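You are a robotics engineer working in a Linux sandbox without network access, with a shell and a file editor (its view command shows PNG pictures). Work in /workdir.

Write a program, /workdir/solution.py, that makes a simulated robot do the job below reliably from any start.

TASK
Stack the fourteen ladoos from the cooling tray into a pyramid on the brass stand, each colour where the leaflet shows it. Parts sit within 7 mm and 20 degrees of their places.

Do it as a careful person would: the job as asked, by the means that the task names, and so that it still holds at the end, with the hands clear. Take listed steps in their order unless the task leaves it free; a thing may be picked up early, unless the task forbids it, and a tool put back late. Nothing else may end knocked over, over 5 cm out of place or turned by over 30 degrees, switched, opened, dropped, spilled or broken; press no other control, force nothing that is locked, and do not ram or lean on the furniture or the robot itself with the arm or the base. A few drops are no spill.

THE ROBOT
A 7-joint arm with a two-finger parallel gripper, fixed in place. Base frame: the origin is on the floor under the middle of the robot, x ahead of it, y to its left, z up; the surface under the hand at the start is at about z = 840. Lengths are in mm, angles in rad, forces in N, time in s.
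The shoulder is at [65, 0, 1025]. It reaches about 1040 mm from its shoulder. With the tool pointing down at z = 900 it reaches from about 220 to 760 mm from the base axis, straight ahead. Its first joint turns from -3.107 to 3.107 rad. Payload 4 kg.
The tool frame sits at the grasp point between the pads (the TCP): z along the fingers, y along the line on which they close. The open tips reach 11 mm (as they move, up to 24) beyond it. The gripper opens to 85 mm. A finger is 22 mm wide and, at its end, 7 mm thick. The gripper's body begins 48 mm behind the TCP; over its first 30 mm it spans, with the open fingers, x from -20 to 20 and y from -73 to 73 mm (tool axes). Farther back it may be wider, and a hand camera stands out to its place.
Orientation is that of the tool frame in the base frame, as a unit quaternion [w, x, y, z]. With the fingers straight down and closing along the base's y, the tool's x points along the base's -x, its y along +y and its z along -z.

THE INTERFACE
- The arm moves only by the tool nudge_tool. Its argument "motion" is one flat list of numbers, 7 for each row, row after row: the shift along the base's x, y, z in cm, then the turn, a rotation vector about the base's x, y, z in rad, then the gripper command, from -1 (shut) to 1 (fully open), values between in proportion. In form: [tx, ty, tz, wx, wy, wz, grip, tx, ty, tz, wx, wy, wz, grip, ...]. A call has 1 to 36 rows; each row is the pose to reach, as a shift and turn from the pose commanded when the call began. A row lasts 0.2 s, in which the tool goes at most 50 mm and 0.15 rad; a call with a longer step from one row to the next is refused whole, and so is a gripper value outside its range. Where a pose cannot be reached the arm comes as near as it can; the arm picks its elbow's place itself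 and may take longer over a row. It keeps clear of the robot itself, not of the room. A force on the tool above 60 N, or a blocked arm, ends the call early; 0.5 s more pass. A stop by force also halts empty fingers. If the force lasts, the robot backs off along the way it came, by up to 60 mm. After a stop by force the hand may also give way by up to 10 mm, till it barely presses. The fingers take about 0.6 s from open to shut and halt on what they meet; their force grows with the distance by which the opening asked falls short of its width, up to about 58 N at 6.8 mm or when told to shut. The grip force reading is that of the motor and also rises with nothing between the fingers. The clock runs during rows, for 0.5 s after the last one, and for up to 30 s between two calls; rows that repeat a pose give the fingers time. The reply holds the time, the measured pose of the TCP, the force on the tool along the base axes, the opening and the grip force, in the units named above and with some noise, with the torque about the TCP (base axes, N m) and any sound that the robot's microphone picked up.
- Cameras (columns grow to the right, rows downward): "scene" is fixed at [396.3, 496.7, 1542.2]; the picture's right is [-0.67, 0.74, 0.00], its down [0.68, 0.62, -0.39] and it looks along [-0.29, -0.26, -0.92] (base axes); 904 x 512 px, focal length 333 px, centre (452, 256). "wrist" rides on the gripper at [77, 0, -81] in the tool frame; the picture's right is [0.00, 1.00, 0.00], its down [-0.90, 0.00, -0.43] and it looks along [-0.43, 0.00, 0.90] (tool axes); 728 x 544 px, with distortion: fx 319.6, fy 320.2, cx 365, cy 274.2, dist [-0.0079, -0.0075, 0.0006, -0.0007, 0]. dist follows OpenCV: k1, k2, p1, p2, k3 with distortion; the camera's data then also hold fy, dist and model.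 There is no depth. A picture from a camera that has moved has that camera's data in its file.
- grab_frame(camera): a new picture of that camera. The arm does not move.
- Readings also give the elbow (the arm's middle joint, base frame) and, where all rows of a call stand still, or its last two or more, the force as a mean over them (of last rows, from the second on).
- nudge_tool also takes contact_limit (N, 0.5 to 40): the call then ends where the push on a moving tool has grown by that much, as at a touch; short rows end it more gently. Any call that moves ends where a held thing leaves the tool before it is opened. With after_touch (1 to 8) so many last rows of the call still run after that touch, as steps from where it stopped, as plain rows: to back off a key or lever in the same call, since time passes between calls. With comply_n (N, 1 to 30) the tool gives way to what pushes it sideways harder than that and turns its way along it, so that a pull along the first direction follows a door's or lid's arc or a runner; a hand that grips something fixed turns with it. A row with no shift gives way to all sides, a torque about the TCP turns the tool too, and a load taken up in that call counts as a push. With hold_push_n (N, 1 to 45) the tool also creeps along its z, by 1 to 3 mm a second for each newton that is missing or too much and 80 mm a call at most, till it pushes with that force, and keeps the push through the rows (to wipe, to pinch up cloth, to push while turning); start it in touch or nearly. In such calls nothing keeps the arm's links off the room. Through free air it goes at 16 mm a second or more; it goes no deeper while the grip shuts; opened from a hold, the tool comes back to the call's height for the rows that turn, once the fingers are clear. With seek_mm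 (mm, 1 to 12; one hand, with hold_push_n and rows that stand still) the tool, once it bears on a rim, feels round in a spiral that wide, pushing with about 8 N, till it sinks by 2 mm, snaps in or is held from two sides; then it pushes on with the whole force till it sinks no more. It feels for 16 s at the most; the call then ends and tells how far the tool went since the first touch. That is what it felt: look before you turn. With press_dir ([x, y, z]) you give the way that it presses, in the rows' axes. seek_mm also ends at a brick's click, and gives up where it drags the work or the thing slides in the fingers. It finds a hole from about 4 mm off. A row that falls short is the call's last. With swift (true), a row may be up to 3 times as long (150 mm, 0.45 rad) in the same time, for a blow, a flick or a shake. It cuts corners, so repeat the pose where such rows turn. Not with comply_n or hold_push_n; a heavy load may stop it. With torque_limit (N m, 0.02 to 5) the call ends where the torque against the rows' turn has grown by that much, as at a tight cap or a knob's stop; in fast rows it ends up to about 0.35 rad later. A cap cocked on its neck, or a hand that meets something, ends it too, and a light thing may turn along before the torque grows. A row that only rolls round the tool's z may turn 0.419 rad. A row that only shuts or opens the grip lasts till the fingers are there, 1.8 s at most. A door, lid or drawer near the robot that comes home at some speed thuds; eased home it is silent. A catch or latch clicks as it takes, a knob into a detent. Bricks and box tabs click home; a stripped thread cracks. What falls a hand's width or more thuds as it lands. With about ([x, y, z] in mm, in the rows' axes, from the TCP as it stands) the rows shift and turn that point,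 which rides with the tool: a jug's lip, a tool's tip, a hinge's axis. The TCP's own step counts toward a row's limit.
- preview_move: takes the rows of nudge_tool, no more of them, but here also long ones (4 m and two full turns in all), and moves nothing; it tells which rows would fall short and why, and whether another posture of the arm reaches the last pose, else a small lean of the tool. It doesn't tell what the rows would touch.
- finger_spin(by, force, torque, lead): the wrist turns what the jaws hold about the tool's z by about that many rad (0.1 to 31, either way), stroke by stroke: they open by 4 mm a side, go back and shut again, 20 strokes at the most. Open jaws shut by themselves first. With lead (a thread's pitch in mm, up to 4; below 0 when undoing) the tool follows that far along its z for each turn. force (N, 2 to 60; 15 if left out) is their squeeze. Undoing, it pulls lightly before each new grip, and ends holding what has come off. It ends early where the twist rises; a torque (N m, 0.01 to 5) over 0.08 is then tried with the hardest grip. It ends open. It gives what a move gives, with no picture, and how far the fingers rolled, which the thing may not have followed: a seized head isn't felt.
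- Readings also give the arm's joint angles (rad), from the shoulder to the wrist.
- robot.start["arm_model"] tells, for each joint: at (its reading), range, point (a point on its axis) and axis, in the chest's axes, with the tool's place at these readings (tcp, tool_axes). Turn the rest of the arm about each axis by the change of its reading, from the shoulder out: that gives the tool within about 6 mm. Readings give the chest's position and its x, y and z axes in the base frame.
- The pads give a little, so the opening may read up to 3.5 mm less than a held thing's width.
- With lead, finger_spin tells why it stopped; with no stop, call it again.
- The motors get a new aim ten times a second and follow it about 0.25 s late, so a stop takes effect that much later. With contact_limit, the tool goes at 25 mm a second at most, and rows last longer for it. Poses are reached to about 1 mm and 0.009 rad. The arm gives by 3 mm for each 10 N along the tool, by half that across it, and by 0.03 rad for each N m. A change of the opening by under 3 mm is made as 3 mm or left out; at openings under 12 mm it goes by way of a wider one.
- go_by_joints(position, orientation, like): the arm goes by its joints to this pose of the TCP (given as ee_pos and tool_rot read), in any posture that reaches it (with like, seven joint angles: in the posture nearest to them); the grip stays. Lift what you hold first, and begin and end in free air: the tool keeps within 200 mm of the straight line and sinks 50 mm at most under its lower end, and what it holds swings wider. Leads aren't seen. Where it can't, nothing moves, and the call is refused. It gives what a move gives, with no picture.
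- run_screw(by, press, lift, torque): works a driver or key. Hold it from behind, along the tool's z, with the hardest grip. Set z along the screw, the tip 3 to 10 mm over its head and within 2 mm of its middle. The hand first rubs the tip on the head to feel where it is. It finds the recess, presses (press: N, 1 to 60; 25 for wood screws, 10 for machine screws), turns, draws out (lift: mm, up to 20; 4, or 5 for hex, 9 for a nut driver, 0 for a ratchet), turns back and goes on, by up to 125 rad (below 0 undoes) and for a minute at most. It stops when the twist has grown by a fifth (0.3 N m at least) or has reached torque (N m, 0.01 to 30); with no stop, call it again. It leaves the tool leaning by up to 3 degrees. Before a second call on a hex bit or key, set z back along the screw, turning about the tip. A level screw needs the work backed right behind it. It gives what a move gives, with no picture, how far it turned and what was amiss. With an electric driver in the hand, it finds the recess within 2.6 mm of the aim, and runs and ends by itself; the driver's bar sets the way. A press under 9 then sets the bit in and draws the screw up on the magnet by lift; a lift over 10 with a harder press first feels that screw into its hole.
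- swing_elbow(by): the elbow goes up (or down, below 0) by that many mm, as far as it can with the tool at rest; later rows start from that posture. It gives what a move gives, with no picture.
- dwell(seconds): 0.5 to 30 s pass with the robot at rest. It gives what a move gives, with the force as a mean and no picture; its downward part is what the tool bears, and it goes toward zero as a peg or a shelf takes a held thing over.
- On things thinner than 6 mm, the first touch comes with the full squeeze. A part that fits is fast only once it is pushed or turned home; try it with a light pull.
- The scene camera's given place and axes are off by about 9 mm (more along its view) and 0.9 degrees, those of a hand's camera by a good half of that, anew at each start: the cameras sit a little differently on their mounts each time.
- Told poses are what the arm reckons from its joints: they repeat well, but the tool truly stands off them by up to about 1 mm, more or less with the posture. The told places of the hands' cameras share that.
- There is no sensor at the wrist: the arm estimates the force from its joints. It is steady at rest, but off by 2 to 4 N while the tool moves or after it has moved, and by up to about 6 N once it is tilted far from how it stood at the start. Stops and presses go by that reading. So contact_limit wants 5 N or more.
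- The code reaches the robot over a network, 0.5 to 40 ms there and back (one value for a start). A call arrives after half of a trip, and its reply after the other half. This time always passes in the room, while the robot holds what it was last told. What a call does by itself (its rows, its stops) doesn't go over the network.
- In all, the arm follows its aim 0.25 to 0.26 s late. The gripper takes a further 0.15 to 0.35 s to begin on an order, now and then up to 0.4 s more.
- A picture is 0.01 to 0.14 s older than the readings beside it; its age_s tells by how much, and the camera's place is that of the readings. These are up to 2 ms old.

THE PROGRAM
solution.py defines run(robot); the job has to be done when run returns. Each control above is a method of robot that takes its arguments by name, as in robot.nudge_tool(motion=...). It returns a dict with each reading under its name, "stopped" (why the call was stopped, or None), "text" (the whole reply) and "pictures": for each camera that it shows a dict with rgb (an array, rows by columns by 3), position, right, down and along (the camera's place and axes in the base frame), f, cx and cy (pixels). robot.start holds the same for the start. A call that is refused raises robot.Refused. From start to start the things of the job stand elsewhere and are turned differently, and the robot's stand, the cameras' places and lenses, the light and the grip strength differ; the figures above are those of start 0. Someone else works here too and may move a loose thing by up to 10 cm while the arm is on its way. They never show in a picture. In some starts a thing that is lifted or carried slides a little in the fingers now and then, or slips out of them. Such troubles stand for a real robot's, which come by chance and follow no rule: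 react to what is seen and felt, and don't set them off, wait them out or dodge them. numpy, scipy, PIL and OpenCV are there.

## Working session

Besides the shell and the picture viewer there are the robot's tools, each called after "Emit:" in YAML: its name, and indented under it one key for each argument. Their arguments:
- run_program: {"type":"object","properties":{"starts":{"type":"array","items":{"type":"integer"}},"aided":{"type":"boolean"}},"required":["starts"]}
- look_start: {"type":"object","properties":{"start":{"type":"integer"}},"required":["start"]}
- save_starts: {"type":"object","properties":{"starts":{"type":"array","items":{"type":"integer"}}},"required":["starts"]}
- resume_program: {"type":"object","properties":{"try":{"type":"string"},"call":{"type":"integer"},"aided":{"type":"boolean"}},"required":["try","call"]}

Start 0 reads:
time_s: 0.0
ee_pos: [21.7, 375.7, 1134.9]
tool_rot: [-0.001, -0.001, 1.0, 0.0]
wrist_force: [0.0, 0.0, 0.0]
torque: [0.0, 0.0, 0.0]
opening: 85.1
grasp_force: 0.1
joint angles: [1.642, 0.152, -0.031, 1.407, 0.003, 1.581, 1.47]
elbow: [61.1, 64.2, 1440.9]
chest position: [-0.1, 0.1, 1024.7]
chest axes: [[1.0, 0.0, 0.0], [0.0, 1.0, 0.0], [0.0, 0.0, 1.0]]
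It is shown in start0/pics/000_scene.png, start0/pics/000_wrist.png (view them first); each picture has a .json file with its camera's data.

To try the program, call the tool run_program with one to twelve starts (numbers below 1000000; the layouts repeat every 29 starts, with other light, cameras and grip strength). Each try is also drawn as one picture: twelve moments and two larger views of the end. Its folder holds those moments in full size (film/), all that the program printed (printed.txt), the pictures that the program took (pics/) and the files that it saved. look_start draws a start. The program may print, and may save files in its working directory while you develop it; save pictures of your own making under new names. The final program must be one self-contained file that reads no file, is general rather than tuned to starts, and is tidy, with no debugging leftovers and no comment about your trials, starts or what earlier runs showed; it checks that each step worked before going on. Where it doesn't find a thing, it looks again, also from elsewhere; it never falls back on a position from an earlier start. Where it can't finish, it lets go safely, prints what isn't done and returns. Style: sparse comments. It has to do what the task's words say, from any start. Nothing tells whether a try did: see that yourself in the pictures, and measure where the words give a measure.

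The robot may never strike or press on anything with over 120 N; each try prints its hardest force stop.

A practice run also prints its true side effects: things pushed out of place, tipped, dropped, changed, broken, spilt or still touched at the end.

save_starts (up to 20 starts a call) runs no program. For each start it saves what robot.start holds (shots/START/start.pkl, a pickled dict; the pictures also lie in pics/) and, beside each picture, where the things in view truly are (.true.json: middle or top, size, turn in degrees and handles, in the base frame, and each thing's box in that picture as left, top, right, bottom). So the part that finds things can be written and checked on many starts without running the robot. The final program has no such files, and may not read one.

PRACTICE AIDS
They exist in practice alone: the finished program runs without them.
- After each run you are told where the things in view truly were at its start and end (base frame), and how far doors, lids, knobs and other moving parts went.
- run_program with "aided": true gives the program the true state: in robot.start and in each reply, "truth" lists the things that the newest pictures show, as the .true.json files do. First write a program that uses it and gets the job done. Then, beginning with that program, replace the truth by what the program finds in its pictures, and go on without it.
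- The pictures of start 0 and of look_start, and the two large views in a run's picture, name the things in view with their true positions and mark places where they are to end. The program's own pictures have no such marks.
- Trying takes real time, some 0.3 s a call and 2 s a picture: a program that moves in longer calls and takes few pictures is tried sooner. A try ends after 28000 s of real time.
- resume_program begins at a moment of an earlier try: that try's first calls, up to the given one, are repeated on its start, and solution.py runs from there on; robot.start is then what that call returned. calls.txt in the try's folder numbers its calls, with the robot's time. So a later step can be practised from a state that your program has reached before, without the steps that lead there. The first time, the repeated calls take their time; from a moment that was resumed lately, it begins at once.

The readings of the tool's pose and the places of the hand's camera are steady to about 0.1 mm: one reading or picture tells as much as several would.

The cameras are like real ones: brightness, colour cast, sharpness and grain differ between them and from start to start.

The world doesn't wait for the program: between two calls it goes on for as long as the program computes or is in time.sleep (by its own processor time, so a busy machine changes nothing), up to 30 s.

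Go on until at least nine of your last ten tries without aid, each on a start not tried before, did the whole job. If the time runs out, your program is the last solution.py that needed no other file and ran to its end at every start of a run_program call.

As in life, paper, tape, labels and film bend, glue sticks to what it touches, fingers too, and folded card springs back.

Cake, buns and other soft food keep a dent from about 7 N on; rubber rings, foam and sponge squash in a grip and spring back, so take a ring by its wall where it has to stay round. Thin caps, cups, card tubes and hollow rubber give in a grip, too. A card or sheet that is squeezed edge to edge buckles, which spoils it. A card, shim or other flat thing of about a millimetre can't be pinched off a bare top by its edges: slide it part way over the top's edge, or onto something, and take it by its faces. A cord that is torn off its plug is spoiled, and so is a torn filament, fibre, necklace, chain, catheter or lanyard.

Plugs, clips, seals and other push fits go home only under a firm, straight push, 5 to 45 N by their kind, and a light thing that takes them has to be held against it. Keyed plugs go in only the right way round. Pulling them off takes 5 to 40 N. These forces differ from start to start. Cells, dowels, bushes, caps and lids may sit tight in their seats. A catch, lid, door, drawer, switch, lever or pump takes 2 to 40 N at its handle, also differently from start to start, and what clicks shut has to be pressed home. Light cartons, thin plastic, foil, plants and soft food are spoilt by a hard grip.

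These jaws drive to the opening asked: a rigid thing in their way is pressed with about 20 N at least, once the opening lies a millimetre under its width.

```bash
cd /workdir; ls -laR . | head -50; cat start0/pics/*.json; nproc; python3 -V
```

```text
.:
total 16
drwxr-xr-x  4 agent agent 4096 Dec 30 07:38 .
drwxr-xr-x 22 root  root  4096 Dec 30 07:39 ..
drwxr-xr-x  2 agent agent 4096 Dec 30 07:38 pics
drwxr-xr-x  3 agent agent 4096 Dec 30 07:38 start0

./pics:
total 8
drwxr-xr-x 2 agent agent 4096 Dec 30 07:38 .
drwxr-xr-x 4 agent agent 4096 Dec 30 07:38 ..

./start0:
total 12
drwxr-xr-x 3 agent agent 4096 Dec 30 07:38 .
drwxr-xr-x 4 agent agent 4096 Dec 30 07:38 ..
drwxr-xr-x 2 agent agent 4096 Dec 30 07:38 pics

./start0/pics:
total 1264
drwxr-xr-x 2 agent agent   4096 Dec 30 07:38 .
drwxr-xr-x 3 agent agent   4096 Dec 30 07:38 ..
-rw-r--r-- 1 agent agent    195 Jan  1  1970 000_scene.json
-rw-r--r-- 1 agent agent 753788 Jan  1  1970 000_scene.png
-rw-r--r-- 1 agent agent    269 Jan  1  1970 000_wrist.json
-rw-r--r-- 1 agent agent 516349 Jan  1  1970 000_wrist.png
{"position": [396.3, 496.7, 1542.2], "right": [-0.6692, 0.743, 0.0], "down": [0.6842, 0.6163, -0.3899], "along": [-0.2897, -0.2609, -0.9209], "f": 333.3, "cx": 452.0, "cy": 256.0, "age_s": 0.084}{"position": [-55.5, 375.7, 1215.5], "right": [-0.0011, 1.0, 0.0022], "down": [0.9032, 0.0, 0.4292], "along": [0.4291, 0.0025, -0.9032], "f": 319.6, "cx": 365.0, "cy": 274.2, "fy": 320.2, "dist": [-0.0079, -0.0075, 0.0006, -0.0007, 0], "model": "radial", "age_s": 0.02}2
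Python 3.13.15
```

View /workdir/start0/pics/000_scene.png

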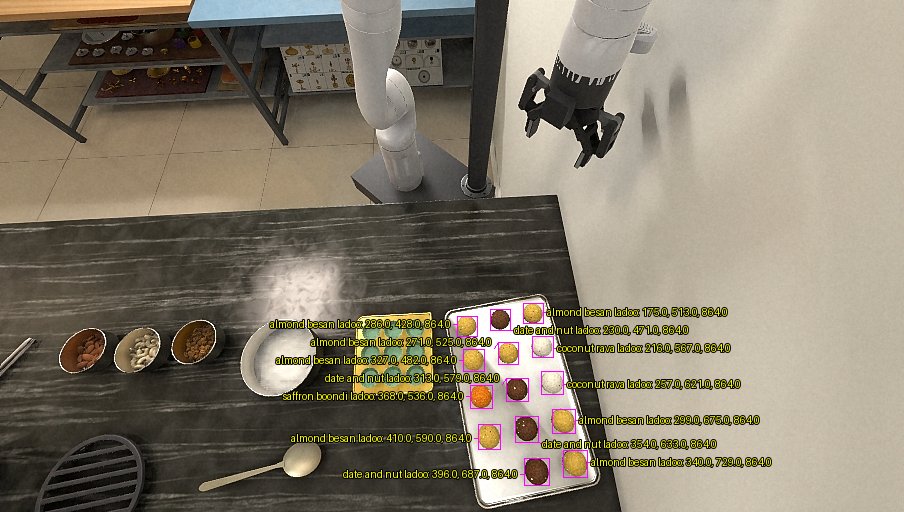

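View /workdir/start0/pics/000_wrist.png

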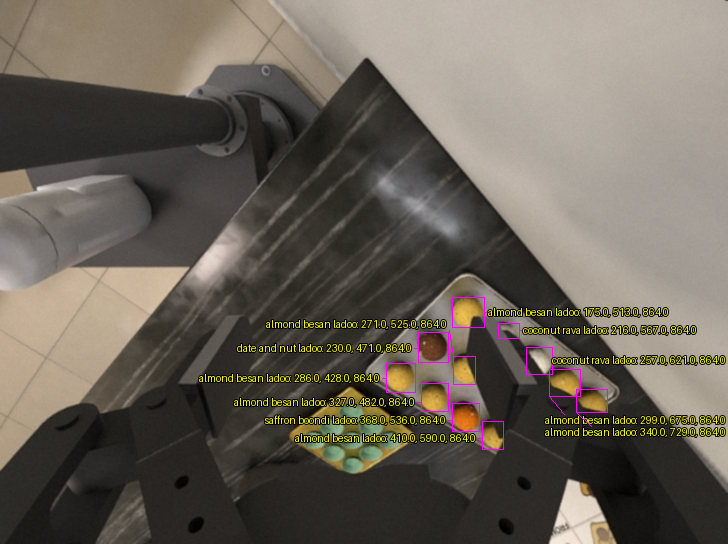

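Emit:
save_starts:
  starts: [0,1,2,3,4,5,6,7,8,9,10,11,12,13,14,15,16,17,18,19]

```text
shots/0: start.pkl, pics/000_scene.true.json, pics/000_wrist.true.json
shots/1: start.pkl, pics/000_scene.true.json, pics/000_wrist.true.json
shots/2: start.pkl, pics/000_scene.true.json, pics/000_wrist.true.json
shots/3: start.pkl, pics/000_scene.true.json, pics/000_wrist.true.json
shots/4: start.pkl, pics/000_scene.true.json, pics/000_wrist.true.json
shots/5: start.pkl, pics/000_scene.true.json, pics/000_wrist.true.json
shots/6: start.pkl, pics/000_scene.true.json, pics/000_wrist.true.json
shots/7: start.pkl, pics/000_scene.true.json, pics/000_wrist.true.json
shots/8: start.pkl, pics/000_scene.true.json, pics/000_wrist.true.json
shots/9: start.pkl, pics/000_scene.true.json, pics/000_wrist.true.json
shots/10: start.pkl, pics/000_scene.true.json, pics/000_wrist.true.json
shots/11: start.pkl, pics/000_scene.true.json, pics/000_wrist.true.json
shots/12: start.pkl, pics/000_scene.true.json, pics/000_wrist.true.json
shots/13: start.pkl, pics/000_scene.true.json, pics/000_wrist.true.json
shots/14: start.pkl, pics/000_scene.true.json, pics/000_wrist.true.json
shots/15: start.pkl, pics/000_scene.true.json, pics/000_wrist.true.json
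shots/16: start.pkl, pics/000_scene.true.json, pics/000_wrist.true.json
shots/17: start.pkl, pics/000_scene.true.json, pics/000_wrist.true.json
shots/18: start.pkl, pics/000_scene.true.json, pics/000_wrist.true.json
shots/19: start.pkl, pics/000_scene.true.json, pics/000_wrist.true.json
```

Emit:
look_start:
  start: 1

```text
time_s: 0.0
ee_pos: [435.8, 147.5, 1181.3]
tool_rot: [0.001, 0.001, 1.0, 0.0]
wrist_force: [0.0, 0.0, 0.0]
torque: [0.0, 0.0, 0.0]
opening: 85.1
grasp_force: 0.0
joint angles: [-0.061, 0.279, -0.639, 1.152, 0.169, 1.759, 2.613]
elbow: [172.0, -13.9, 1430.0]
chest position: [-0.0, -0.1, 1024.9]
chest axes: [[1.0, 0.0004, 0.0], [-0.0004, 1.0, 0.0], [0.0, 0.0, 1.0]]
pictures: runs/002_start1/pics/000_scene.png, runs/002_start1/pics/000_wrist.png
```

Emit:
save_starts:
  starts: [20,21,22,23,24,25,26,27,28,29,30,31]

```text
shots/20: start.pkl, pics/000_scene.true.json, pics/000_wrist.true.json
shots/21: start.pkl, pics/000_scene.true.json, pics/000_wrist.true.json
shots/22: start.pkl, pics/000_scene.true.json, pics/000_wrist.true.json
shots/23: start.pkl, pics/000_scene.true.json, pics/000_wrist.true.json
shots/24: start.pkl, pics/000_scene.true.json, pics/000_wrist.true.json
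shots/25: start.pkl, pics/000_scene.true.json, pics/000_wrist.true.json
shots/26: start.pkl, pics/000_scene.true.json, pics/000_wrist.true.json
shots/27: start.pkl, pics/000_scene.true.json, pics/000_wrist.true.json
shots/28: start.pkl, pics/000_scene.true.json, pics/000_wrist.true.json
shots/29: start.pkl, pics/000_scene.true.json, pics/000_wrist.true.json
shots/30: start.pkl, pics/000_scene.true.json, pics/000_wrist.true.json
shots/31: start.pkl, pics/000_scene.true.json, pics/000_wrist.true.json
```

```bash
cd /workdir; ls shots/0 shots/0/pics; cat shots/0/pics/000_scene.true.json; echo; python3 -c "
import pickle
s=pickle.load(open('shots/0/start.pkl','rb'))
for k,v in s.items():
    if k=='pictures':
        for c,p in v.items(): print(c,{a:(b if a!='rgb' else b.shape) for a,b in p.items()})
    else: print(k,v)
"
```

```text
shots/0:
pics
start.pkl

shots/0/pics:
000_scene.json
000_scene.png
000_scene.true.json
000_wrist.json
000_wrist.png
000_wrist.true.json
{"time_s": 0.0, "things": [{"name": "date and nut ladoo", "centre": [354.0, 633.0, 864.0], "size": [40.0, 40.0, 40.0], "yaw": 103.0, "tilt": 94, "foot_top_z": [834.0, 894.0], "box": [515, 416, 538, 442]}, {"name": "almond besan ladoo", "centre": [299.0, 675.0, 864.0], "size": [40.0, 40.0, 40.0], "yaw": -6.0, "tilt": 26, "foot_top_z": [836.0, 892.0], "box": [552, 409, 575, 433]}, {"name": "date and nut ladoo", "centre": [396.0, 687.0, 864.0], "size": [40.0, 40.0, 40.0], "yaw": 65.0, "tilt": 94, "foot_top_z": [838.0, 890.0], "box": [524, 458, 549, 485]}, {"name": "almond besan ladoo", "centre": [286.0, 428.0, 864.0], "size": [40.0, 40.0, 40.0], "yaw": -112.0, "tilt": 79, "foot_top_z": [836.0, 892.0], "box": [457, 316, 477, 336]}, {"name": "almond besan ladoo", "centre": [340.0, 729.0, 864.0], "size": [40.0, 40.0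, 40.0], "yaw": 70.0, "tilt": 10, "foot_top_z": [841.0, 887.0], "box": [563, 450, 587, 477]}, {"name": "almond besan ladoo", "centre": [175.0, 513.0, 864.0], "size": [40.0, 40.0, 40.0], "yaw": 173.0, "tilt": 108, "foot_top_z": [831.0, 897.0], "box": [523, 303, 543, 323]}, {"name": "date and nut ladoo", "centre": [230.0, 471.0, 864.0], "size": [40.0, 40.0, 40.0], "yaw": -27.0, "tilt": 98, "foot_top_z": [841.0, 887.0], "box": [490, 309, 510, 330]}, {"name": "almond besan ladoo", "centre": [271.0, 525.0, 864.0], "size": [40.0, 40.0, 40.0], "yaw": 175.0, "tilt": 79, "foot_top_z": [832.0, 896.0], "box": [498, 342, 518, 364]}, {"name": "date and nut ladoo", "centre": [313.0, 579.0, 864.0], "size": [40.0, 40.0, 40.0], "yaw": 37.0, "tilt": 119, "foot_top_z": [831.0, 897.0], "box": [506, 378, 528, 401]}, {"name": "coconut rava ladoo", "centre": [257.0, 621.0, 864.0], "size": [40.0, 40.0, 40.0], "yaw": 50.0, "tilt": 78, "foot_top_z": [836.0, 891.0], "box": [541, 371, 563, 394]}, {"name": "almond besan ladoo", "centre": [410.0, 590.0, 864.0], "size": [40.0, 40.0, 40.0], "yaw": -99.0, "tilt": 92, "foot_top_z": [840.0, 888.0], "box": [478, 424, 500, 449]}, {"name": "almond besan ladoo", "centre": [327.0, 482.0, 864.0], "size": [40.0, 40.0, 40.0], "yaw": 78.0, "tilt": 77, "foot_top_z": [834.0, 894.0], "box": [463, 349, 484, 371]}, {"name": "coconut rava ladoo", "centre": [216.0, 567.0, 864.0], "size": [40.0, 40.0, 40.0], "yaw": -81.0, "tilt": 93, "foot_top_z": [843.0, 885.0], "box": [532, 336, 553, 357]}, {"name": "saffron boondi ladoo", "centre": [368.0, 536.0, 864.0], "size": [40.0, 40.0, 40.0], "yaw": 104.0, "tilt": 62, "foot_top_z": [831.0, 897.0], "box": [470, 385, 492, 408]}]}
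stopped None
text time_s: 0.0
ee_pos: [21.7, 375.7, 1134.9]
tool_rot: [-0.001, -0.001, 1.0, 0.0]
wrist_force: [0.0, 0.0, 0.0]
torque: [0.0, 0.0, 0.0]
opening: 85.1
grasp_force: 0.1
joint angles: [1.642, 0.152, -0.031, 1.407, 0.003, 1.581, 1.47]
elbow: [61.1, 64.2, 1440.9]
chest position: [-0.1, 0.1, 1024.7]
chest axes: [[1.0, 0.0, 0.0], [0.0, 1.0, 0.0], [0.0, 0.0, 1.0]]
time_s 0.0
ee_pos [21.7, 375.7, 1134.9]
tool_rot [-0.001, -0.001, 1.0, 0.0]
wrist_force [0.0, 0.0, 0.0]
torque [0.0, 0.0, 0.0]
opening 85.1
grasp_force 0.1
joint angles [1.642, 0.152, -0.031, 1.407, 0.003, 1.581, 1.47]
elbow [61.1, 64.2, 1440.9]
chest position [-0.1, 0.1, 1024.7]
chest axes [[1.0, 0.0, 0.0], [0.0, 1.0, 0.0], [0.0, 0.0, 1.0]]
scene {'position': array([ 396.3,  496.7, 1542.2]), 'right': array([-0.6692,  0.743 ,  0.    ]), 'down': array([ 0.6842,  0.6163, -0.3899]), 'along': array([-0.2897, -0.2609, -0.9209]), 'f': 333.3, 'cx': 452.0, 'cy': 256.0, 'age_s': 0.084, 'rgb': (512, 904, 3)}
wrist {'position': array([ -55.5,  375.7, 1215.5]), 'right': array([-0.0011,  1.    ,  0.0022]), 'down': array([0.9032, 0.    , 0.4292]), 'along': array([ 0.4291,  0.0025, -0.9032]), 'f': 319.6, 'cx': 365.0, 'cy': 274.2, 'fy': 320.2, 'dist': array([-0.0079, -0.0075,  0.0006, -0.0007,  0.    ]), 'model': 'radial', 'age_s': 0.02, 'rgb': (544, 728, 3)}
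arm_model {'at': [1.64183, 0.15254, -0.03176, 1.40726, 0.00384, 1.58197, 1.47027], 'range': [[-3.05433, 3.05433], [-2.19911, 2.19911], [-3.05433, 3.05433], [0.03491, 2.53073], [-3.05433, 3.05433], [-2.04204, 2.04204], [-3.05433, 3.05433]], 'point': [[60.0, 0.0, -128.4], [65.4, 0.4, 0.0], [69.5, 32.7, 207.9], [60.8, 63.9, 415.9], [33.2, 270.6, 418.2], [22.2, 376.0, 419.4], [21.8, 375.9, 252.0]], 'axis': [[0.0, 0.0, 1.0], [-0.9975, -0.071, 0.0], [0.0108, -0.1516, -0.9884], [-0.9947, -0.1024, 0.0048], [0.1023, -0.9947, -0.0111], [-0.9948, -0.1023, 0.001], [0.001, 0.0002, 1.0]], 'slides': [False, False, False, False, False, False, False], 'tcp': [21.7, 375.9, 109.9], 'tool_axes': [[-1.0, -0.002, 0.001], [-0.002, 1.0, -0.0002], [-0.001, -0.0002, -1.0]]}
```

View /workdir/runs/002_start1/pics/000_scene.png

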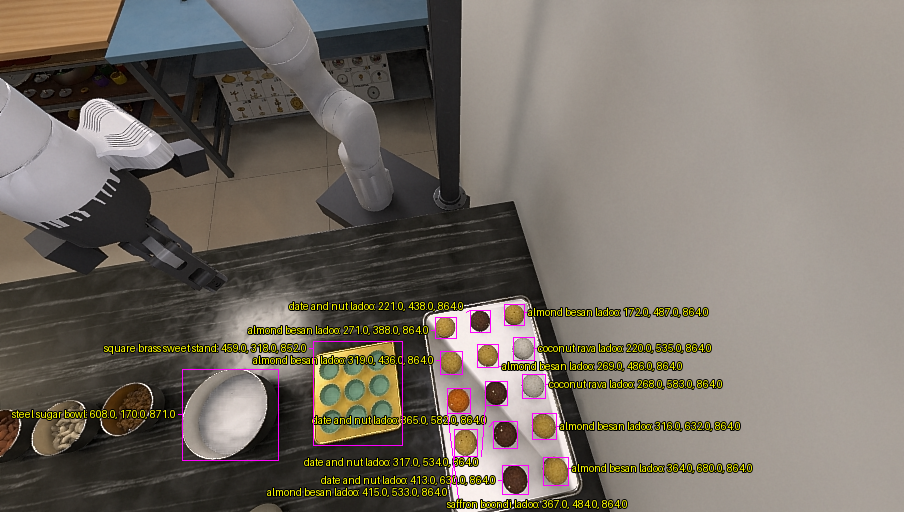

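View /workdir/runs/002_start1/pics/000_wrist.png

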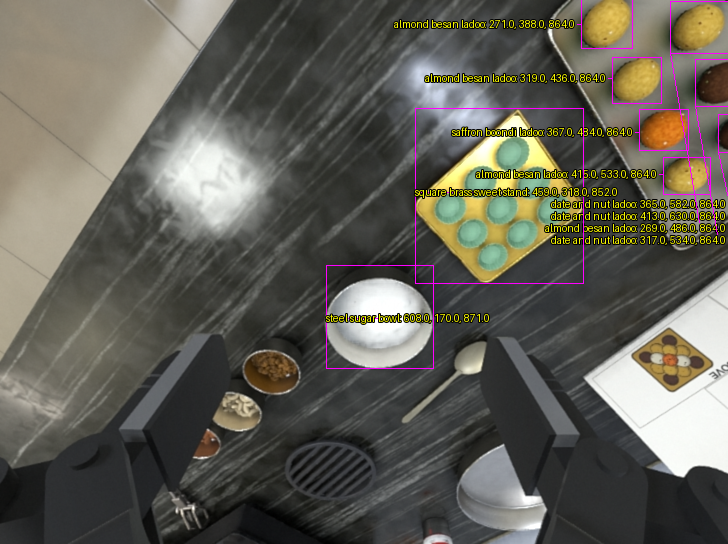

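```bash
cd /workdir; mkdir -p dev; cat > dev/mont.py <<'E'
import pickle,sys,numpy as np,cv2
from PIL import Image
def load(i): return pickle.load(open(f'/workdir/shots/{i}/start.pkl','rb'))
if __name__=='__main__':
  for cam,sz,nc in (('scene',(452,256),4),('wrist',(364,272),5)):
    for part,ids in enumerate((range(0,16),range(16,32))):
        ims=[]
        for i in ids:
            s=load(i); im=cv2.resize(s['pictures'][cam]['rgb'],sz,interpolation=cv2.INTER_AREA)
            cv2.putText(im,str(i),(5,20),0,0.7,(255,0,0),2); ims.append(im)
        while len(ims)%nc: ims.append(np.zeros_like(ims[0]))
        Image.fromarray(np.vstack([np.hstack(ims[k:k+nc]) for k in range(0,len(ims),nc)])).save(f'dev/m_{cam}{part}.png')
E
python3 dev/mont.py; python3 -c "
import json,pickle,collections
for i in range(32):
    s=pickle.load(open(f'shots/{i}/start.pkl','rb'))
    th={}
    for c in ('scene','wrist'):
        for t in json.load(open(f'shots/{i}/pics/000_{c}.true.json'))['things']:
            th[(t['name'],tuple(t.get('centre',t.get('top',[]))))]=t
    print(i,s['ee_pos'],s['pictures']['scene']['position'],dict(collections.Counter(k[0].split()[0] for k in th if 'ladoo' in k[0])))
    for k,t in th.items():
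        if 'ladoo' not in k[0]: print('     ',t)
"
```

```text
0 [21.7, 375.7, 1134.9] [ 396.3  496.7 1542.2] {'date': 4, 'almond': 7, 'coconut': 2, 'saffron': 1}
1 [435.8, 147.5, 1181.3] [ 395.7  497.  1542.4] {'date': 4, 'almond': 7, 'coconut': 2, 'saffron': 1}
      {'name': 'steel sugar bowl', 'centre': [608.0, 170.0, 871.0], 'size': [140.0, 136.0, 62.0], 'yaw': -45.0, 'tilt': 0, 'foot_top_z': [840.0, 902.0], 'box': [326, 265, 433, 368]}
      {'name': 'square brass sweet stand', 'centre': [459.0, 318.0, 852.0], 'size': [156.0, 156.0, 25.0], 'yaw': -45.0, 'tilt': 0, 'foot_top_z': [840.0, 865.0], 'box': [415, 108, 583, 283]}
2 [454.5, -66.0, 1115.4] [ 402.4 -642.3 1544. ] {'date': 4, 'almond': 7, 'coconut': 2, 'saffron': 1}
      {'name': 'square brass sweet stand', 'centre': [550.0, -100.0, 852.0], 'size': [156.0, 156.0, 25.0], 'yaw': -90.0, 'tilt': 0, 'foot_top_z': [840.0, 865.0], 'box': [260, 214, 402, 333]}
      {'name': 'steel sugar bowl', 'centre': [550.0, -310.0, 871.0], 'size': [140.0, 136.0, 62.0], 'yaw': -90.0, 'tilt': 0, 'foot_top_z': [840.0, 902.0], 'box': [68, 225, 217, 351]}
3 [267.7, 263.8, 1160.3] [ 394.6  648.6 1542.4] {'date': 4, 'almond': 7, 'coconut': 2, 'saffron': 1}
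      {'name': 'square brass sweet stand', 'centre': [459.0, 389.0, 852.0], 'size': [156.0, 156.0, 25.0], 'yaw': -45.0, 'tilt': 0, 'foot_top_z': [840.0, 865.0], 'box': [377, 252, 524, 380]}
4 [262.9, 269.5, 1186.7] [ 394.7  502.  1542.5] {'date': 4, 'almond': 7, 'coconut': 2, 'saffron': 1}
      {'name': 'square brass sweet stand', 'centre': [424.0, 354.0, 852.0], 'size': [156.0, 156.0, 25.0], 'yaw': -45.0, 'tilt': 0, 'foot_top_z': [840.0, 865.0], 'box': [347, 229, 492, 359]}
5 [463.4, 206.0, 1137.0] [ 407.5 -642.2 1547.2] {'date': 4, 'almond': 7, 'coconut': 2, 'saffron': 1}
      {'name': 'long steel cooling tray', 'centre': [630.0, 137.0, 846.0], 'size': [225.0, 355.0, 13.0], 'yaw': -92.0, 'tilt': 0, 'foot_top_z': [840.0, 853.0], 'box': [205, 178, 402, 411]}
      {'name': 'square brass sweet stand', 'centre': [550.0, -100.0, 852.0], 'size': [156.0, 156.0, 25.0], 'yaw': -90.0, 'tilt': 0, 'foot_top_z': [840.0, 865.0], 'box': [29, 201, 191, 318]}
6 [192.8, 323.0, 1117.6] [ 397.3  501.4 1541.6] {'date': 4, 'almond': 7, 'coconut': 2, 'saffron': 1}
      {'name': 'square brass sweet stand', 'centre': [459.0, 318.0, 852.0], 'size': [156.0, 156.0, 25.0], 'yaw': -45.0, 'tilt': 0, 'foot_top_z': [840.0, 865.0], 'box': [290, 321, 439, 436]}
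      {'name': 'long steel cooling tray', 'centre': [345.0, 546.0, 846.0], 'size': [225.0, 355.0, 13.0], 'yaw': -37.0, 'tilt': 0, 'foot_top_z': [840.0, 853.0], 'box': [386, 158, 688, 398]}
7 [488.9, 88.1, 983.3] [ 399.6 -639.9 1386.2] {'date': 4, 'almond': 7, 'coconut': 2, 'saffron': 1}
      {'name': 'long steel cooling tray', 'centre': [631.0, 158.0, 846.0], 'size': [225.0, 355.0, 13.0], 'yaw': -87.0, 'tilt': 0, 'foot_top_z': [840.0, 853.0], 'box': [300, 199, 618, 513]}
      {'name': 'square brass sweet stand', 'centre': [550.0, -100.0, 852.0], 'size': [156.0, 156.0, 25.0], 'yaw': -90.0, 'tilt': 0, 'foot_top_z': [840.0, 865.0], 'box': [0, 230, 238, 400]}
8 [392.3, -239.7, 1149.3] [ 409.4 -644.3 1387.3] {'date': 4, 'almond': 7, 'coconut': 2, 'saffron': 1}
      {'name': 'steel sugar bowl', 'centre': [550.0, -310.0, 871.0], 'size': [140.0, 136.0, 62.0], 'yaw': -90.0, 'tilt': 0, 'foot_top_z': [840.0, 902.0], 'box': [251, 268, 367, 377]}
      {'name': 'square brass sweet stand', 'centre': [550.0, -100.0, 852.0], 'size': [156.0, 156.0, 25.0], 'yaw': -90.0, 'tilt': 0, 'foot_top_z': [840.0, 865.0], 'box': [408, 260, 538, 359]}
9 [245.3, 361.1, 1087.7] [ 398.4  497.1 1381.6] {'date': 4, 'almond': 7, 'coconut': 2, 'saffron': 1}
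      {'name': 'long steel cooling tray', 'centre': [336.0, 511.0, 846.0], 'size': [225.0, 355.0, 13.0], 'yaw': -41.0, 'tilt': 0, 'foot_top_z': [840.0, 853.0], 'box': [315, 87, 655, 389]}
      {'name': 'square brass sweet stand', 'centre': [459.0, 318.0, 852.0], 'size': [156.0, 156.0, 25.0], 'yaw': -45.0, 'tilt': 0, 'foot_top_z': [840.0, 865.0], 'box': [244, 296, 410, 429]}
10 [70.3, 369.1, 1190.3] [ 398.   644.3 1542.7] {'date': 4, 'almond': 7, 'coconut': 2, 'saffron': 1}
11 [374.9, 266.2, 1146.4] [ 223.5  499.4 1541.7] {'date': 4, 'almond': 7, 'coconut': 2, 'saffron': 1}
      {'name': 'square brass sweet stand', 'centre': [424.0, 354.0, 852.0], 'size': [156.0, 156.0, 25.0], 'yaw': -45.0, 'tilt': 0, 'foot_top_z': [840.0, 865.0], 'box': [345, 137, 518, 309]}
      {'name': 'steel sugar bowl', 'centre': [573.0, 205.0, 871.0], 'size': [140.0, 136.0, 62.0], 'yaw': -45.0, 'tilt': 0, 'foot_top_z': [840.0, 902.0], 'box': [257, 293, 368, 398]}
12 [490.7, 77.9, 982.9] [ 404.7 -491.9 1385.3] {'date': 4, 'almond': 7, 'coconut': 2, 'saffron': 1}
      {'name': 'long steel cooling tray', 'centre': [612.0, 143.0, 846.0], 'size': [225.0, 355.0, 13.0], 'yaw': -82.0, 'tilt': 0, 'foot_top_z': [840.0, 853.0], 'box': [266, 140, 592, 490]}
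      {'name': 'square brass sweet stand', 'centre': [550.0, -100.0, 852.0], 'size': [156.0, 156.0, 25.0], 'yaw': -90.0, 'tilt': 0, 'foot_top_z': [840.0, 865.0], 'box': [10, 217, 253, 388]}
13 [168.8, 336.0, 1171.5] [ 392.8  501.1 1543.5] {'date': 4, 'almond': 7, 'coconut': 2, 'saffron': 1}
      {'name': 'long steel cooling tray', 'centre': [327.0, 504.0, 846.0], 'size': [225.0, 355.0, 13.0], 'yaw': -45.0, 'tilt': 0, 'foot_top_z': [840.0, 853.0], 'box': [346, 153, 607, 399]}
      {'name': 'square brass sweet stand', 'centre': [459.0, 318.0, 852.0], 'size': [156.0, 156.0, 25.0], 'yaw': -45.0, 'tilt': 0, 'foot_top_z': [840.0, 865.0], 'box': [290, 314, 421, 418]}
14 [373.7, -6.6, 1129.3] [ 401.   496.5 1541.7] {'date': 4, 'almond': 7, 'coconut': 2, 'saffron': 1}
      {'name': 'steel sugar bowl', 'centre': [608.0, 170.0, 871.0], 'size': [140.0, 136.0, 62.0], 'yaw': -45.0, 'tilt': 0, 'foot_top_z': [840.0, 902.0], 'box': [437, 322, 552, 425]}
      {'name': 'square brass sweet stand', 'centre': [460.0, 318.0, 852.0], 'size': [156.0, 156.0, 25.0], 'yaw': -45.0, 'tilt': 0, 'foot_top_z': [840.0, 865.0], 'box': [538, 175, 705, 338]}
15 [369.3, 43.4, 1129.2] [ 408.8 -642.4 1548.8] {'date': 4, 'almond': 7, 'coconut': 2, 'saffron': 1}
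      {'name': 'square brass sweet stand', 'centre': [550.0, -100.0, 852.0], 'size': [156.0, 156.0, 25.0], 'yaw': -90.0, 'tilt': 0, 'foot_top_z': [840.0, 865.0], 'box': [180, 278, 312, 376]}
      {'name': 'long steel cooling tray', 'centre': [626.0, 114.0, 846.0], 'size': [225.0, 355.0, 13.0], 'yaw': -90.0, 'tilt': 0, 'foot_top_z': [840.0, 853.0], 'box': [323, 258, 500, 451]}
16 [52.4, 372.9, 1128.9] [ 219.8  496.4 1541.7] {'date': 4, 'almond': 7, 'coconut': 2, 'saffron': 1}
      {'name': 'long steel cooling tray', 'centre': [314.0, 595.0, 846.0], 'size': [225.0, 355.0, 13.0], 'yaw': -50.0, 'tilt': 0, 'foot_top_z': [840.0, 853.0], 'box': [389, 246, 638, 469]}
17 [375.9, 16.2, 1182.2] [ 406.5 -641.6 1546.8] {'date': 4, 'almond': 7, 'coconut': 2, 'saffron': 1}
      {'name': 'square brass sweet stand', 'centre': [550.0, -100.0, 852.0], 'size': [156.0, 156.0, 25.0], 'yaw': -90.0, 'tilt': 0, 'foot_top_z': [840.0, 865.0], 'box': [226, 260, 341, 352]}
      {'name': 'long steel cooling tray', 'centre': [637.0, 131.0, 846.0], 'size': [225.0, 355.0, 13.0], 'yaw': -87.0, 'tilt': 0, 'foot_top_z': [840.0, 853.0], 'box': [360, 247, 520, 432]}
18 [79.8, 368.1, 1190.6] [ 394.2  501.6 1542.7] {'date': 4, 'almond': 7, 'coconut': 2, 'saffron': 1}
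19 [70.5, 369.6, 1122.4] [ 397.7  500.4 1541.4] {'date': 4, 'almond': 7, 'coconut': 2, 'saffron': 1}
      {'name': 'long steel cooling tray', 'centre': [353.0, 559.0, 846.0], 'size': [225.0, 355.0, 13.0], 'yaw': -50.0, 'tilt': 0, 'foot_top_z': [840.0, 853.0], 'box': [360, 263, 603, 473]}
20 [373.7, -12.4, 1129.4] [ 398.3  494.8 1542.4] {'date': 4, 'almond': 7, 'coconut': 2, 'saffron': 1}
      {'name': 'steel sugar bowl', 'centre': [608.0, 170.0, 871.0], 'size': [140.0, 136.0, 62.0], 'yaw': -45.0, 'tilt': 0, 'foot_top_z': [840.0, 902.0], 'box': [445, 328, 560, 431]}
      {'name': 'steel raisin bowl', 'centre': [711.0, 11.0, 860.0], 'size': [86.0, 84.0, 40.0], 'yaw': -45.0, 'tilt': 0, 'foot_top_z': [840.0, 880.0], 'box': [351, 396, 409, 452]}
21 [203.1, 316.6, 1180.5] [ 397.1  645.  1542.5] {'date': 4, 'almond': 7, 'coconut': 2, 'saffron': 1}
      {'name': 'square brass sweet stand', 'centre': [424.0, 354.0, 852.0], 'size': [156.0, 156.0, 25.0], 'yaw': -45.0, 'tilt': 0, 'foot_top_z': [840.0, 865.0], 'box': [322, 272, 458, 388]}
      {'name': 'long steel cooling tray', 'centre': [302.0, 589.0, 846.0], 'size': [225.0, 355.0, 13.0], 'yaw': -39.0, 'tilt': 0, 'foot_top_z': [840.0, 853.0], 'box': [418, 107, 690, 369]}
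22 [452.4, 79.7, 1092.9] [ 404.1 -490.2 1386.7] {'date': 4, 'almond': 7, 'coconut': 2, 'saffron': 1}
      {'name': 'square brass sweet stand', 'centre': [600.0, 0.0, 852.0], 'size': [156.0, 156.0, 25.0], 'yaw': -90.0, 'tilt': 0, 'foot_top_z': [840.0, 865.0], 'box': [220, 267, 363, 379]}
      {'name': 'long steel cooling tray', 'centre': [652.0, 265.0, 846.0], 'size': [225.0, 355.0, 13.0], 'yaw': -89.0, 'tilt': 0, 'foot_top_z': [840.0, 853.0], 'box': [414, 219, 638, 451]}
23 [373.3, 10.2, 1129.4] [ 400.2  643.8 1542.8] {'date': 4, 'almond': 7, 'coconut': 2, 'saffron': 1}
      {'name': 'steel sugar bowl', 'centre': [573.0, 205.0, 871.0], 'size': [140.0, 136.0, 62.0], 'yaw': -45.0, 'tilt': 0, 'foot_top_z': [840.0, 902.0], 'box': [458, 299, 582, 405]}
      {'name': 'steel raisin bowl', 'centre': [675.0, 46.0, 860.0], 'size': [86.0, 84.0, 40.0], 'yaw': -45.0, 'tilt': 0, 'foot_top_z': [840.0, 880.0], 'box': [360, 373, 421, 432]}
24 [384.4, -184.8, 1151.8] [ 406.3 -645.6 1543.8] {'date': 4, 'almond': 7, 'coconut': 2, 'saffron': 1}
      {'name': 'square brass sweet stand', 'centre': [550.0, -100.0, 852.0], 'size': [156.0, 156.0, 25.0], 'yaw': -90.0, 'tilt': 0, 'foot_top_z': [840.0, 865.0], 'box': [374, 266, 498, 364]}
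      {'name': 'steel sugar bowl', 'centre': [550.0, -310.0, 871.0], 'size': [140.0, 136.0, 62.0], 'yaw': -90.0, 'tilt': 0, 'foot_top_z': [840.0, 902.0], 'box': [212, 275, 327, 382]}
25 [266.7, 265.3, 1152.6] [ 223.3  498.6 1541.7] {'date': 4, 'almond': 7, 'coconut': 2, 'saffron': 1}
      {'name': 'square brass sweet stand', 'centre': [424.0, 354.0, 852.0], 'size': [156.0, 156.0, 25.0], 'yaw': -45.0, 'tilt': 0, 'foot_top_z': [840.0, 865.0], 'box': [349, 230, 503, 368]}
      {'name': 'steel sugar bowl', 'centre': [573.0, 205.0, 871.0], 'size': [140.0, 136.0, 62.0], 'yaw': -45.0, 'tilt': 0, 'foot_top_z': [840.0, 902.0], 'box': [270, 353, 368, 446]}
26 [498.5, -3.7, 983.6] [ 212.7 -641.  1388.6] {'date': 4, 'almond': 7, 'coconut': 2, 'saffron': 1}
      {'name': 'steel sugar bowl', 'centre': [608.0, 170.0, 871.0], 'size': [140.0, 136.0, 62.0], 'yaw': -45.0, 'tilt': 0, 'foot_top_z': [840.0, 902.0], 'box': [500, 292, 710, 457]}
      {'name': 'steel raisin bowl', 'centre': [711.0, 11.0, 860.0], 'size': [86.0, 84.0, 40.0], 'yaw': -45.0, 'tilt': 0, 'foot_top_z': [840.0, 880.0], 'box': [327, 408, 424, 499]}
27 [129.7, 353.8, 1167.2] [ 222.3  494.9 1542.5] {'date': 4, 'almond': 7, 'coconut': 2, 'saffron': 1}
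      {'name': 'long steel cooling tray', 'centre': [320.0, 592.0, 846.0], 'size': [225.0, 355.0, 13.0], 'yaw': -47.0, 'tilt': 0, 'foot_top_z': [840.0, 853.0], 'box': [392, 188, 634, 399]}
28 [367.6, -229.2, 1146.0] [ 395.4 -490.7 1546.6] {'date': 4, 'almond': 7, 'coconut': 2, 'saffron': 1}
      {'name': 'steel sugar bowl', 'centre': [550.0, -310.0, 871.0], 'size': [140.0, 136.0, 62.0], 'yaw': -90.0, 'tilt': 0, 'foot_top_z': [840.0, 902.0], 'box': [242, 283, 352, 388]}
      {'name': 'square brass sweet stand', 'centre': [550.0, -100.0, 852.0], 'size': [156.0, 156.0, 25.0], 'yaw': -90.0, 'tilt': 0, 'foot_top_z': [840.0, 865.0], 'box': [394, 275, 518, 369]}
29 [236.0, 293.0, 1126.5] [ 394.3  645.1 1383.6] {'date': 4, 'almond': 7, 'coconut': 2, 'saffron': 1}
      {'name': 'square brass sweet stand', 'centre': [424.0, 354.0, 852.0], 'size': [156.0, 156.0, 25.0], 'yaw': -45.0, 'tilt': 0, 'foot_top_z': [840.0, 865.0], 'box': [327, 266, 481, 398]}
      {'name': 'long steel cooling tray', 'centre': [313.0, 579.0, 846.0], 'size': [225.0, 355.0, 13.0], 'yaw': -37.0, 'tilt': 0, 'foot_top_z': [840.0, 853.0], 'box': [428, 86, 734, 380]}
30 [319.8, 199.0, 1186.5] [ 397.9  496.  1542. ] {'date': 4, 'almond': 7, 'coconut': 2, 'saffron': 1}
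      {'name': 'square brass sweet stand', 'centre': [460.0, 318.0, 852.0], 'size': [156.0, 156.0, 25.0], 'yaw': -45.0, 'tilt': 0, 'foot_top_z': [840.0, 865.0], 'box': [377, 210, 520, 342]}
      {'name': 'steel sugar bowl', 'centre': [608.0, 170.0, 871.0], 'size': [140.0, 136.0, 62.0], 'yaw': -45.0, 'tilt': 0, 'foot_top_z': [840.0, 902.0], 'box': [302, 329, 394, 417]}
31 [452.3, -88.4, 1145.6] [ 399.1 -638.1 1549.2] {'date': 4, 'almond': 7, 'coconut': 2, 'saffron': 1}
      {'name': 'square brass sweet stand', 'centre': [550.0, -100.0, 852.0], 'size': [156.0, 156.0, 25.0], 'yaw': -90.0, 'tilt': 0, 'foot_top_z': [840.0, 865.0], 'box': [293, 217, 424, 327]}
      {'name': 'steel sugar bowl', 'centre': [550.0, -310.0, 871.0], 'size': [140.0, 136.0, 62.0], 'yaw': -90.0, 'tilt': 0, 'foot_top_z': [840.0, 902.0], 'box': [116, 225, 249, 342]}
```

View /workdir/dev/m_scene0.png

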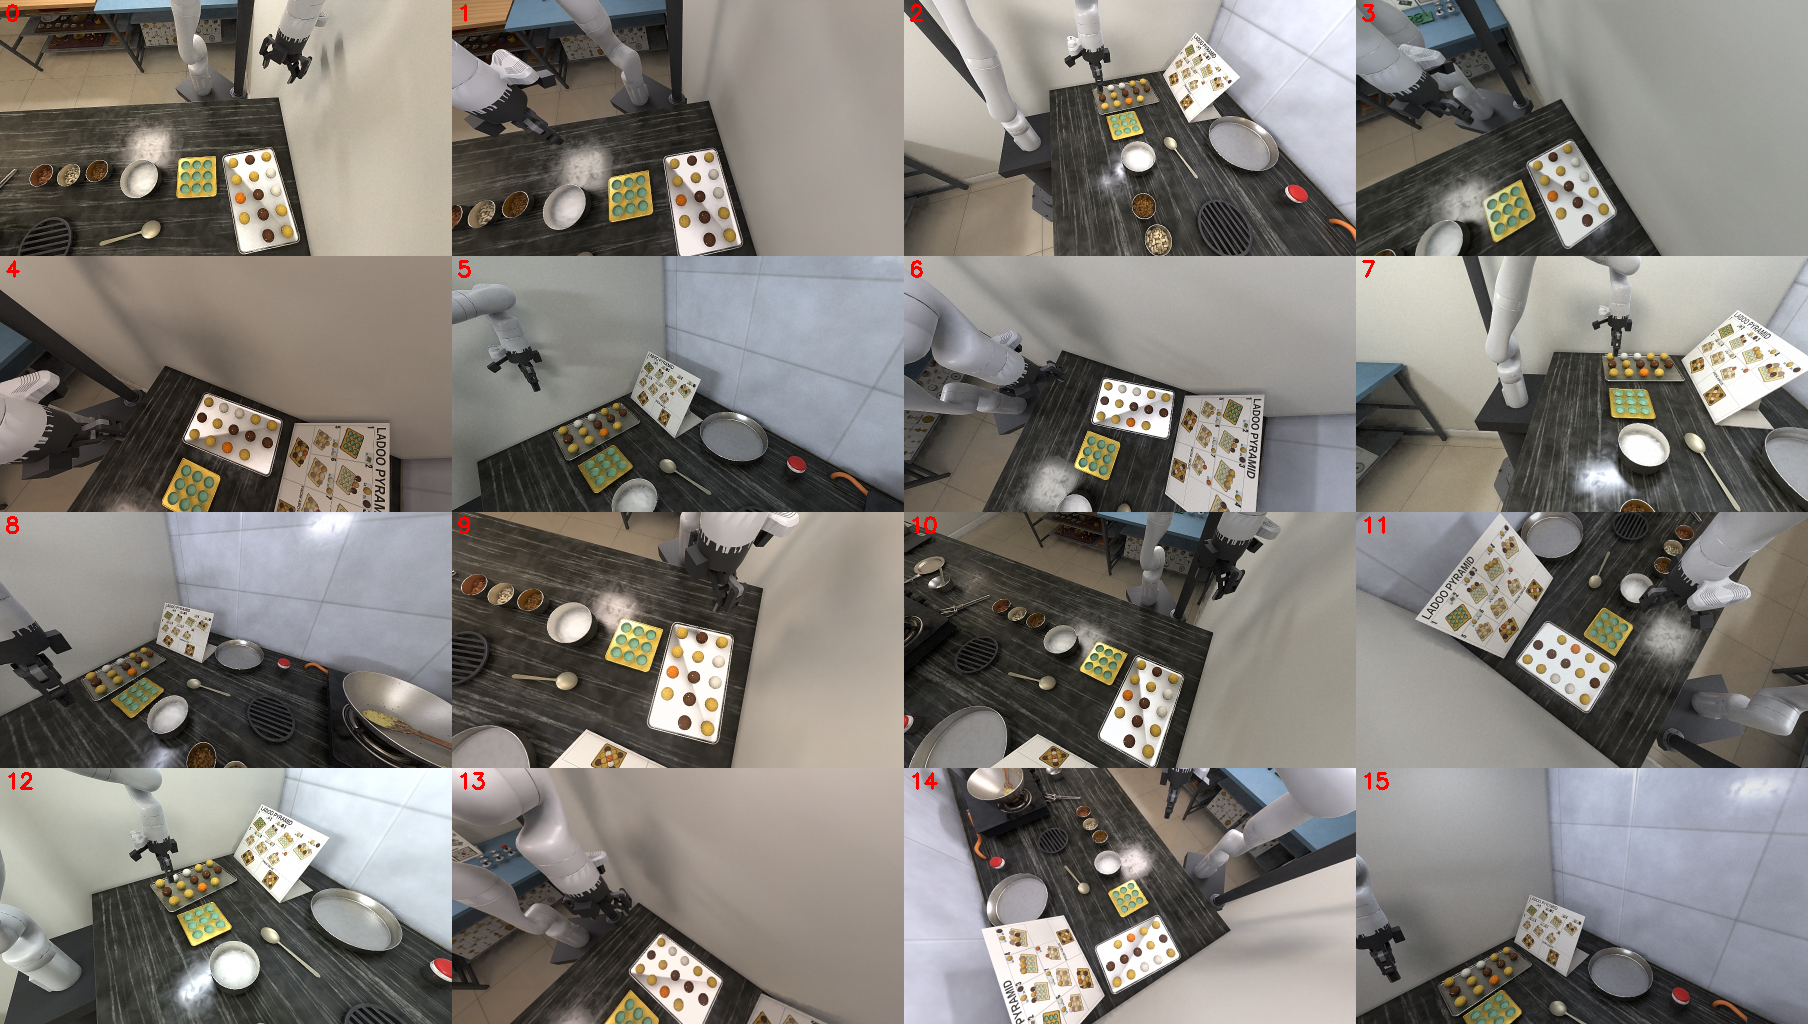

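View /workdir/dev/m_wrist0.png

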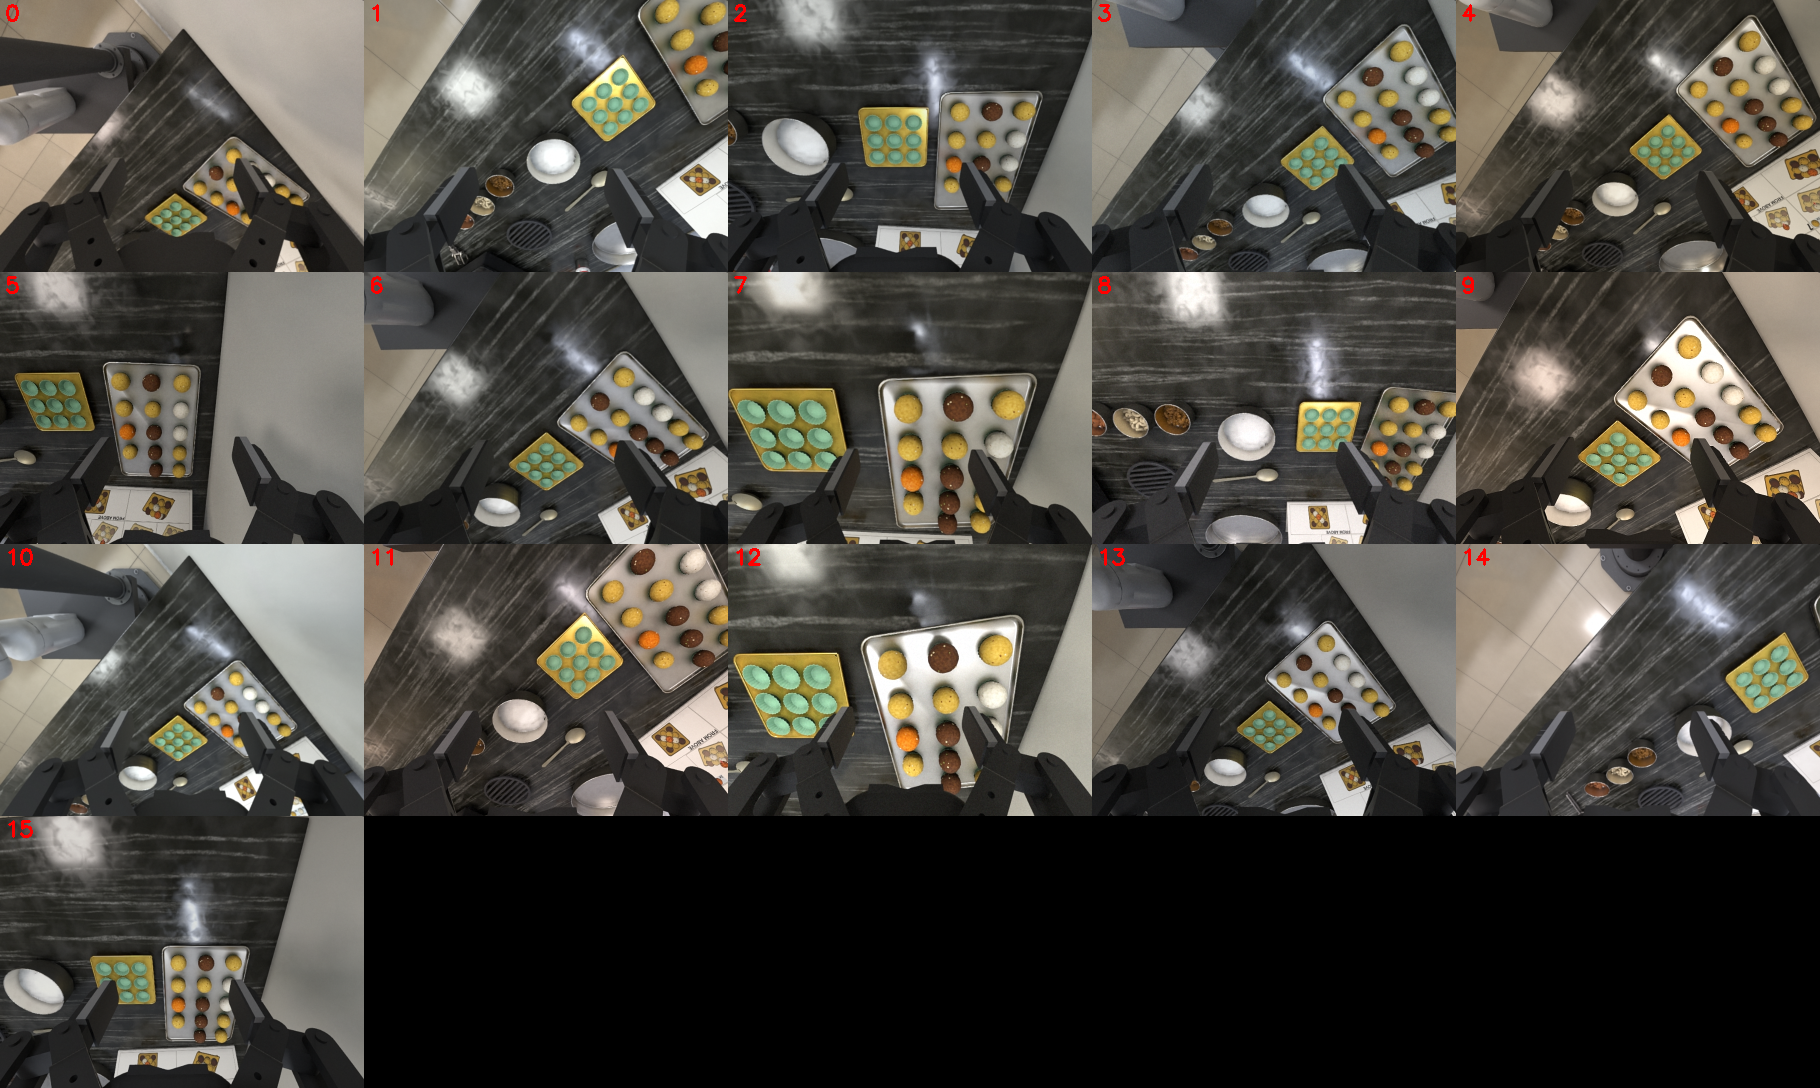

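```bash
cd /workdir; python3 -c "
import sys; sys.path.insert(0,'dev')
from mont import *
a=load(11)['pictures']['scene']['rgb'][0:300,0:330]
b=load(7)['pictures']['scene']['rgb'][90:390,574:904]
Image.fromarray(np.hstack([cv2.resize(x,None,fx=3,fy=3,interpolation=cv2.INTER_CUBIC) for x in (a,b)])).save('dev/leaf.png')
"
```

```text
(no output)
```

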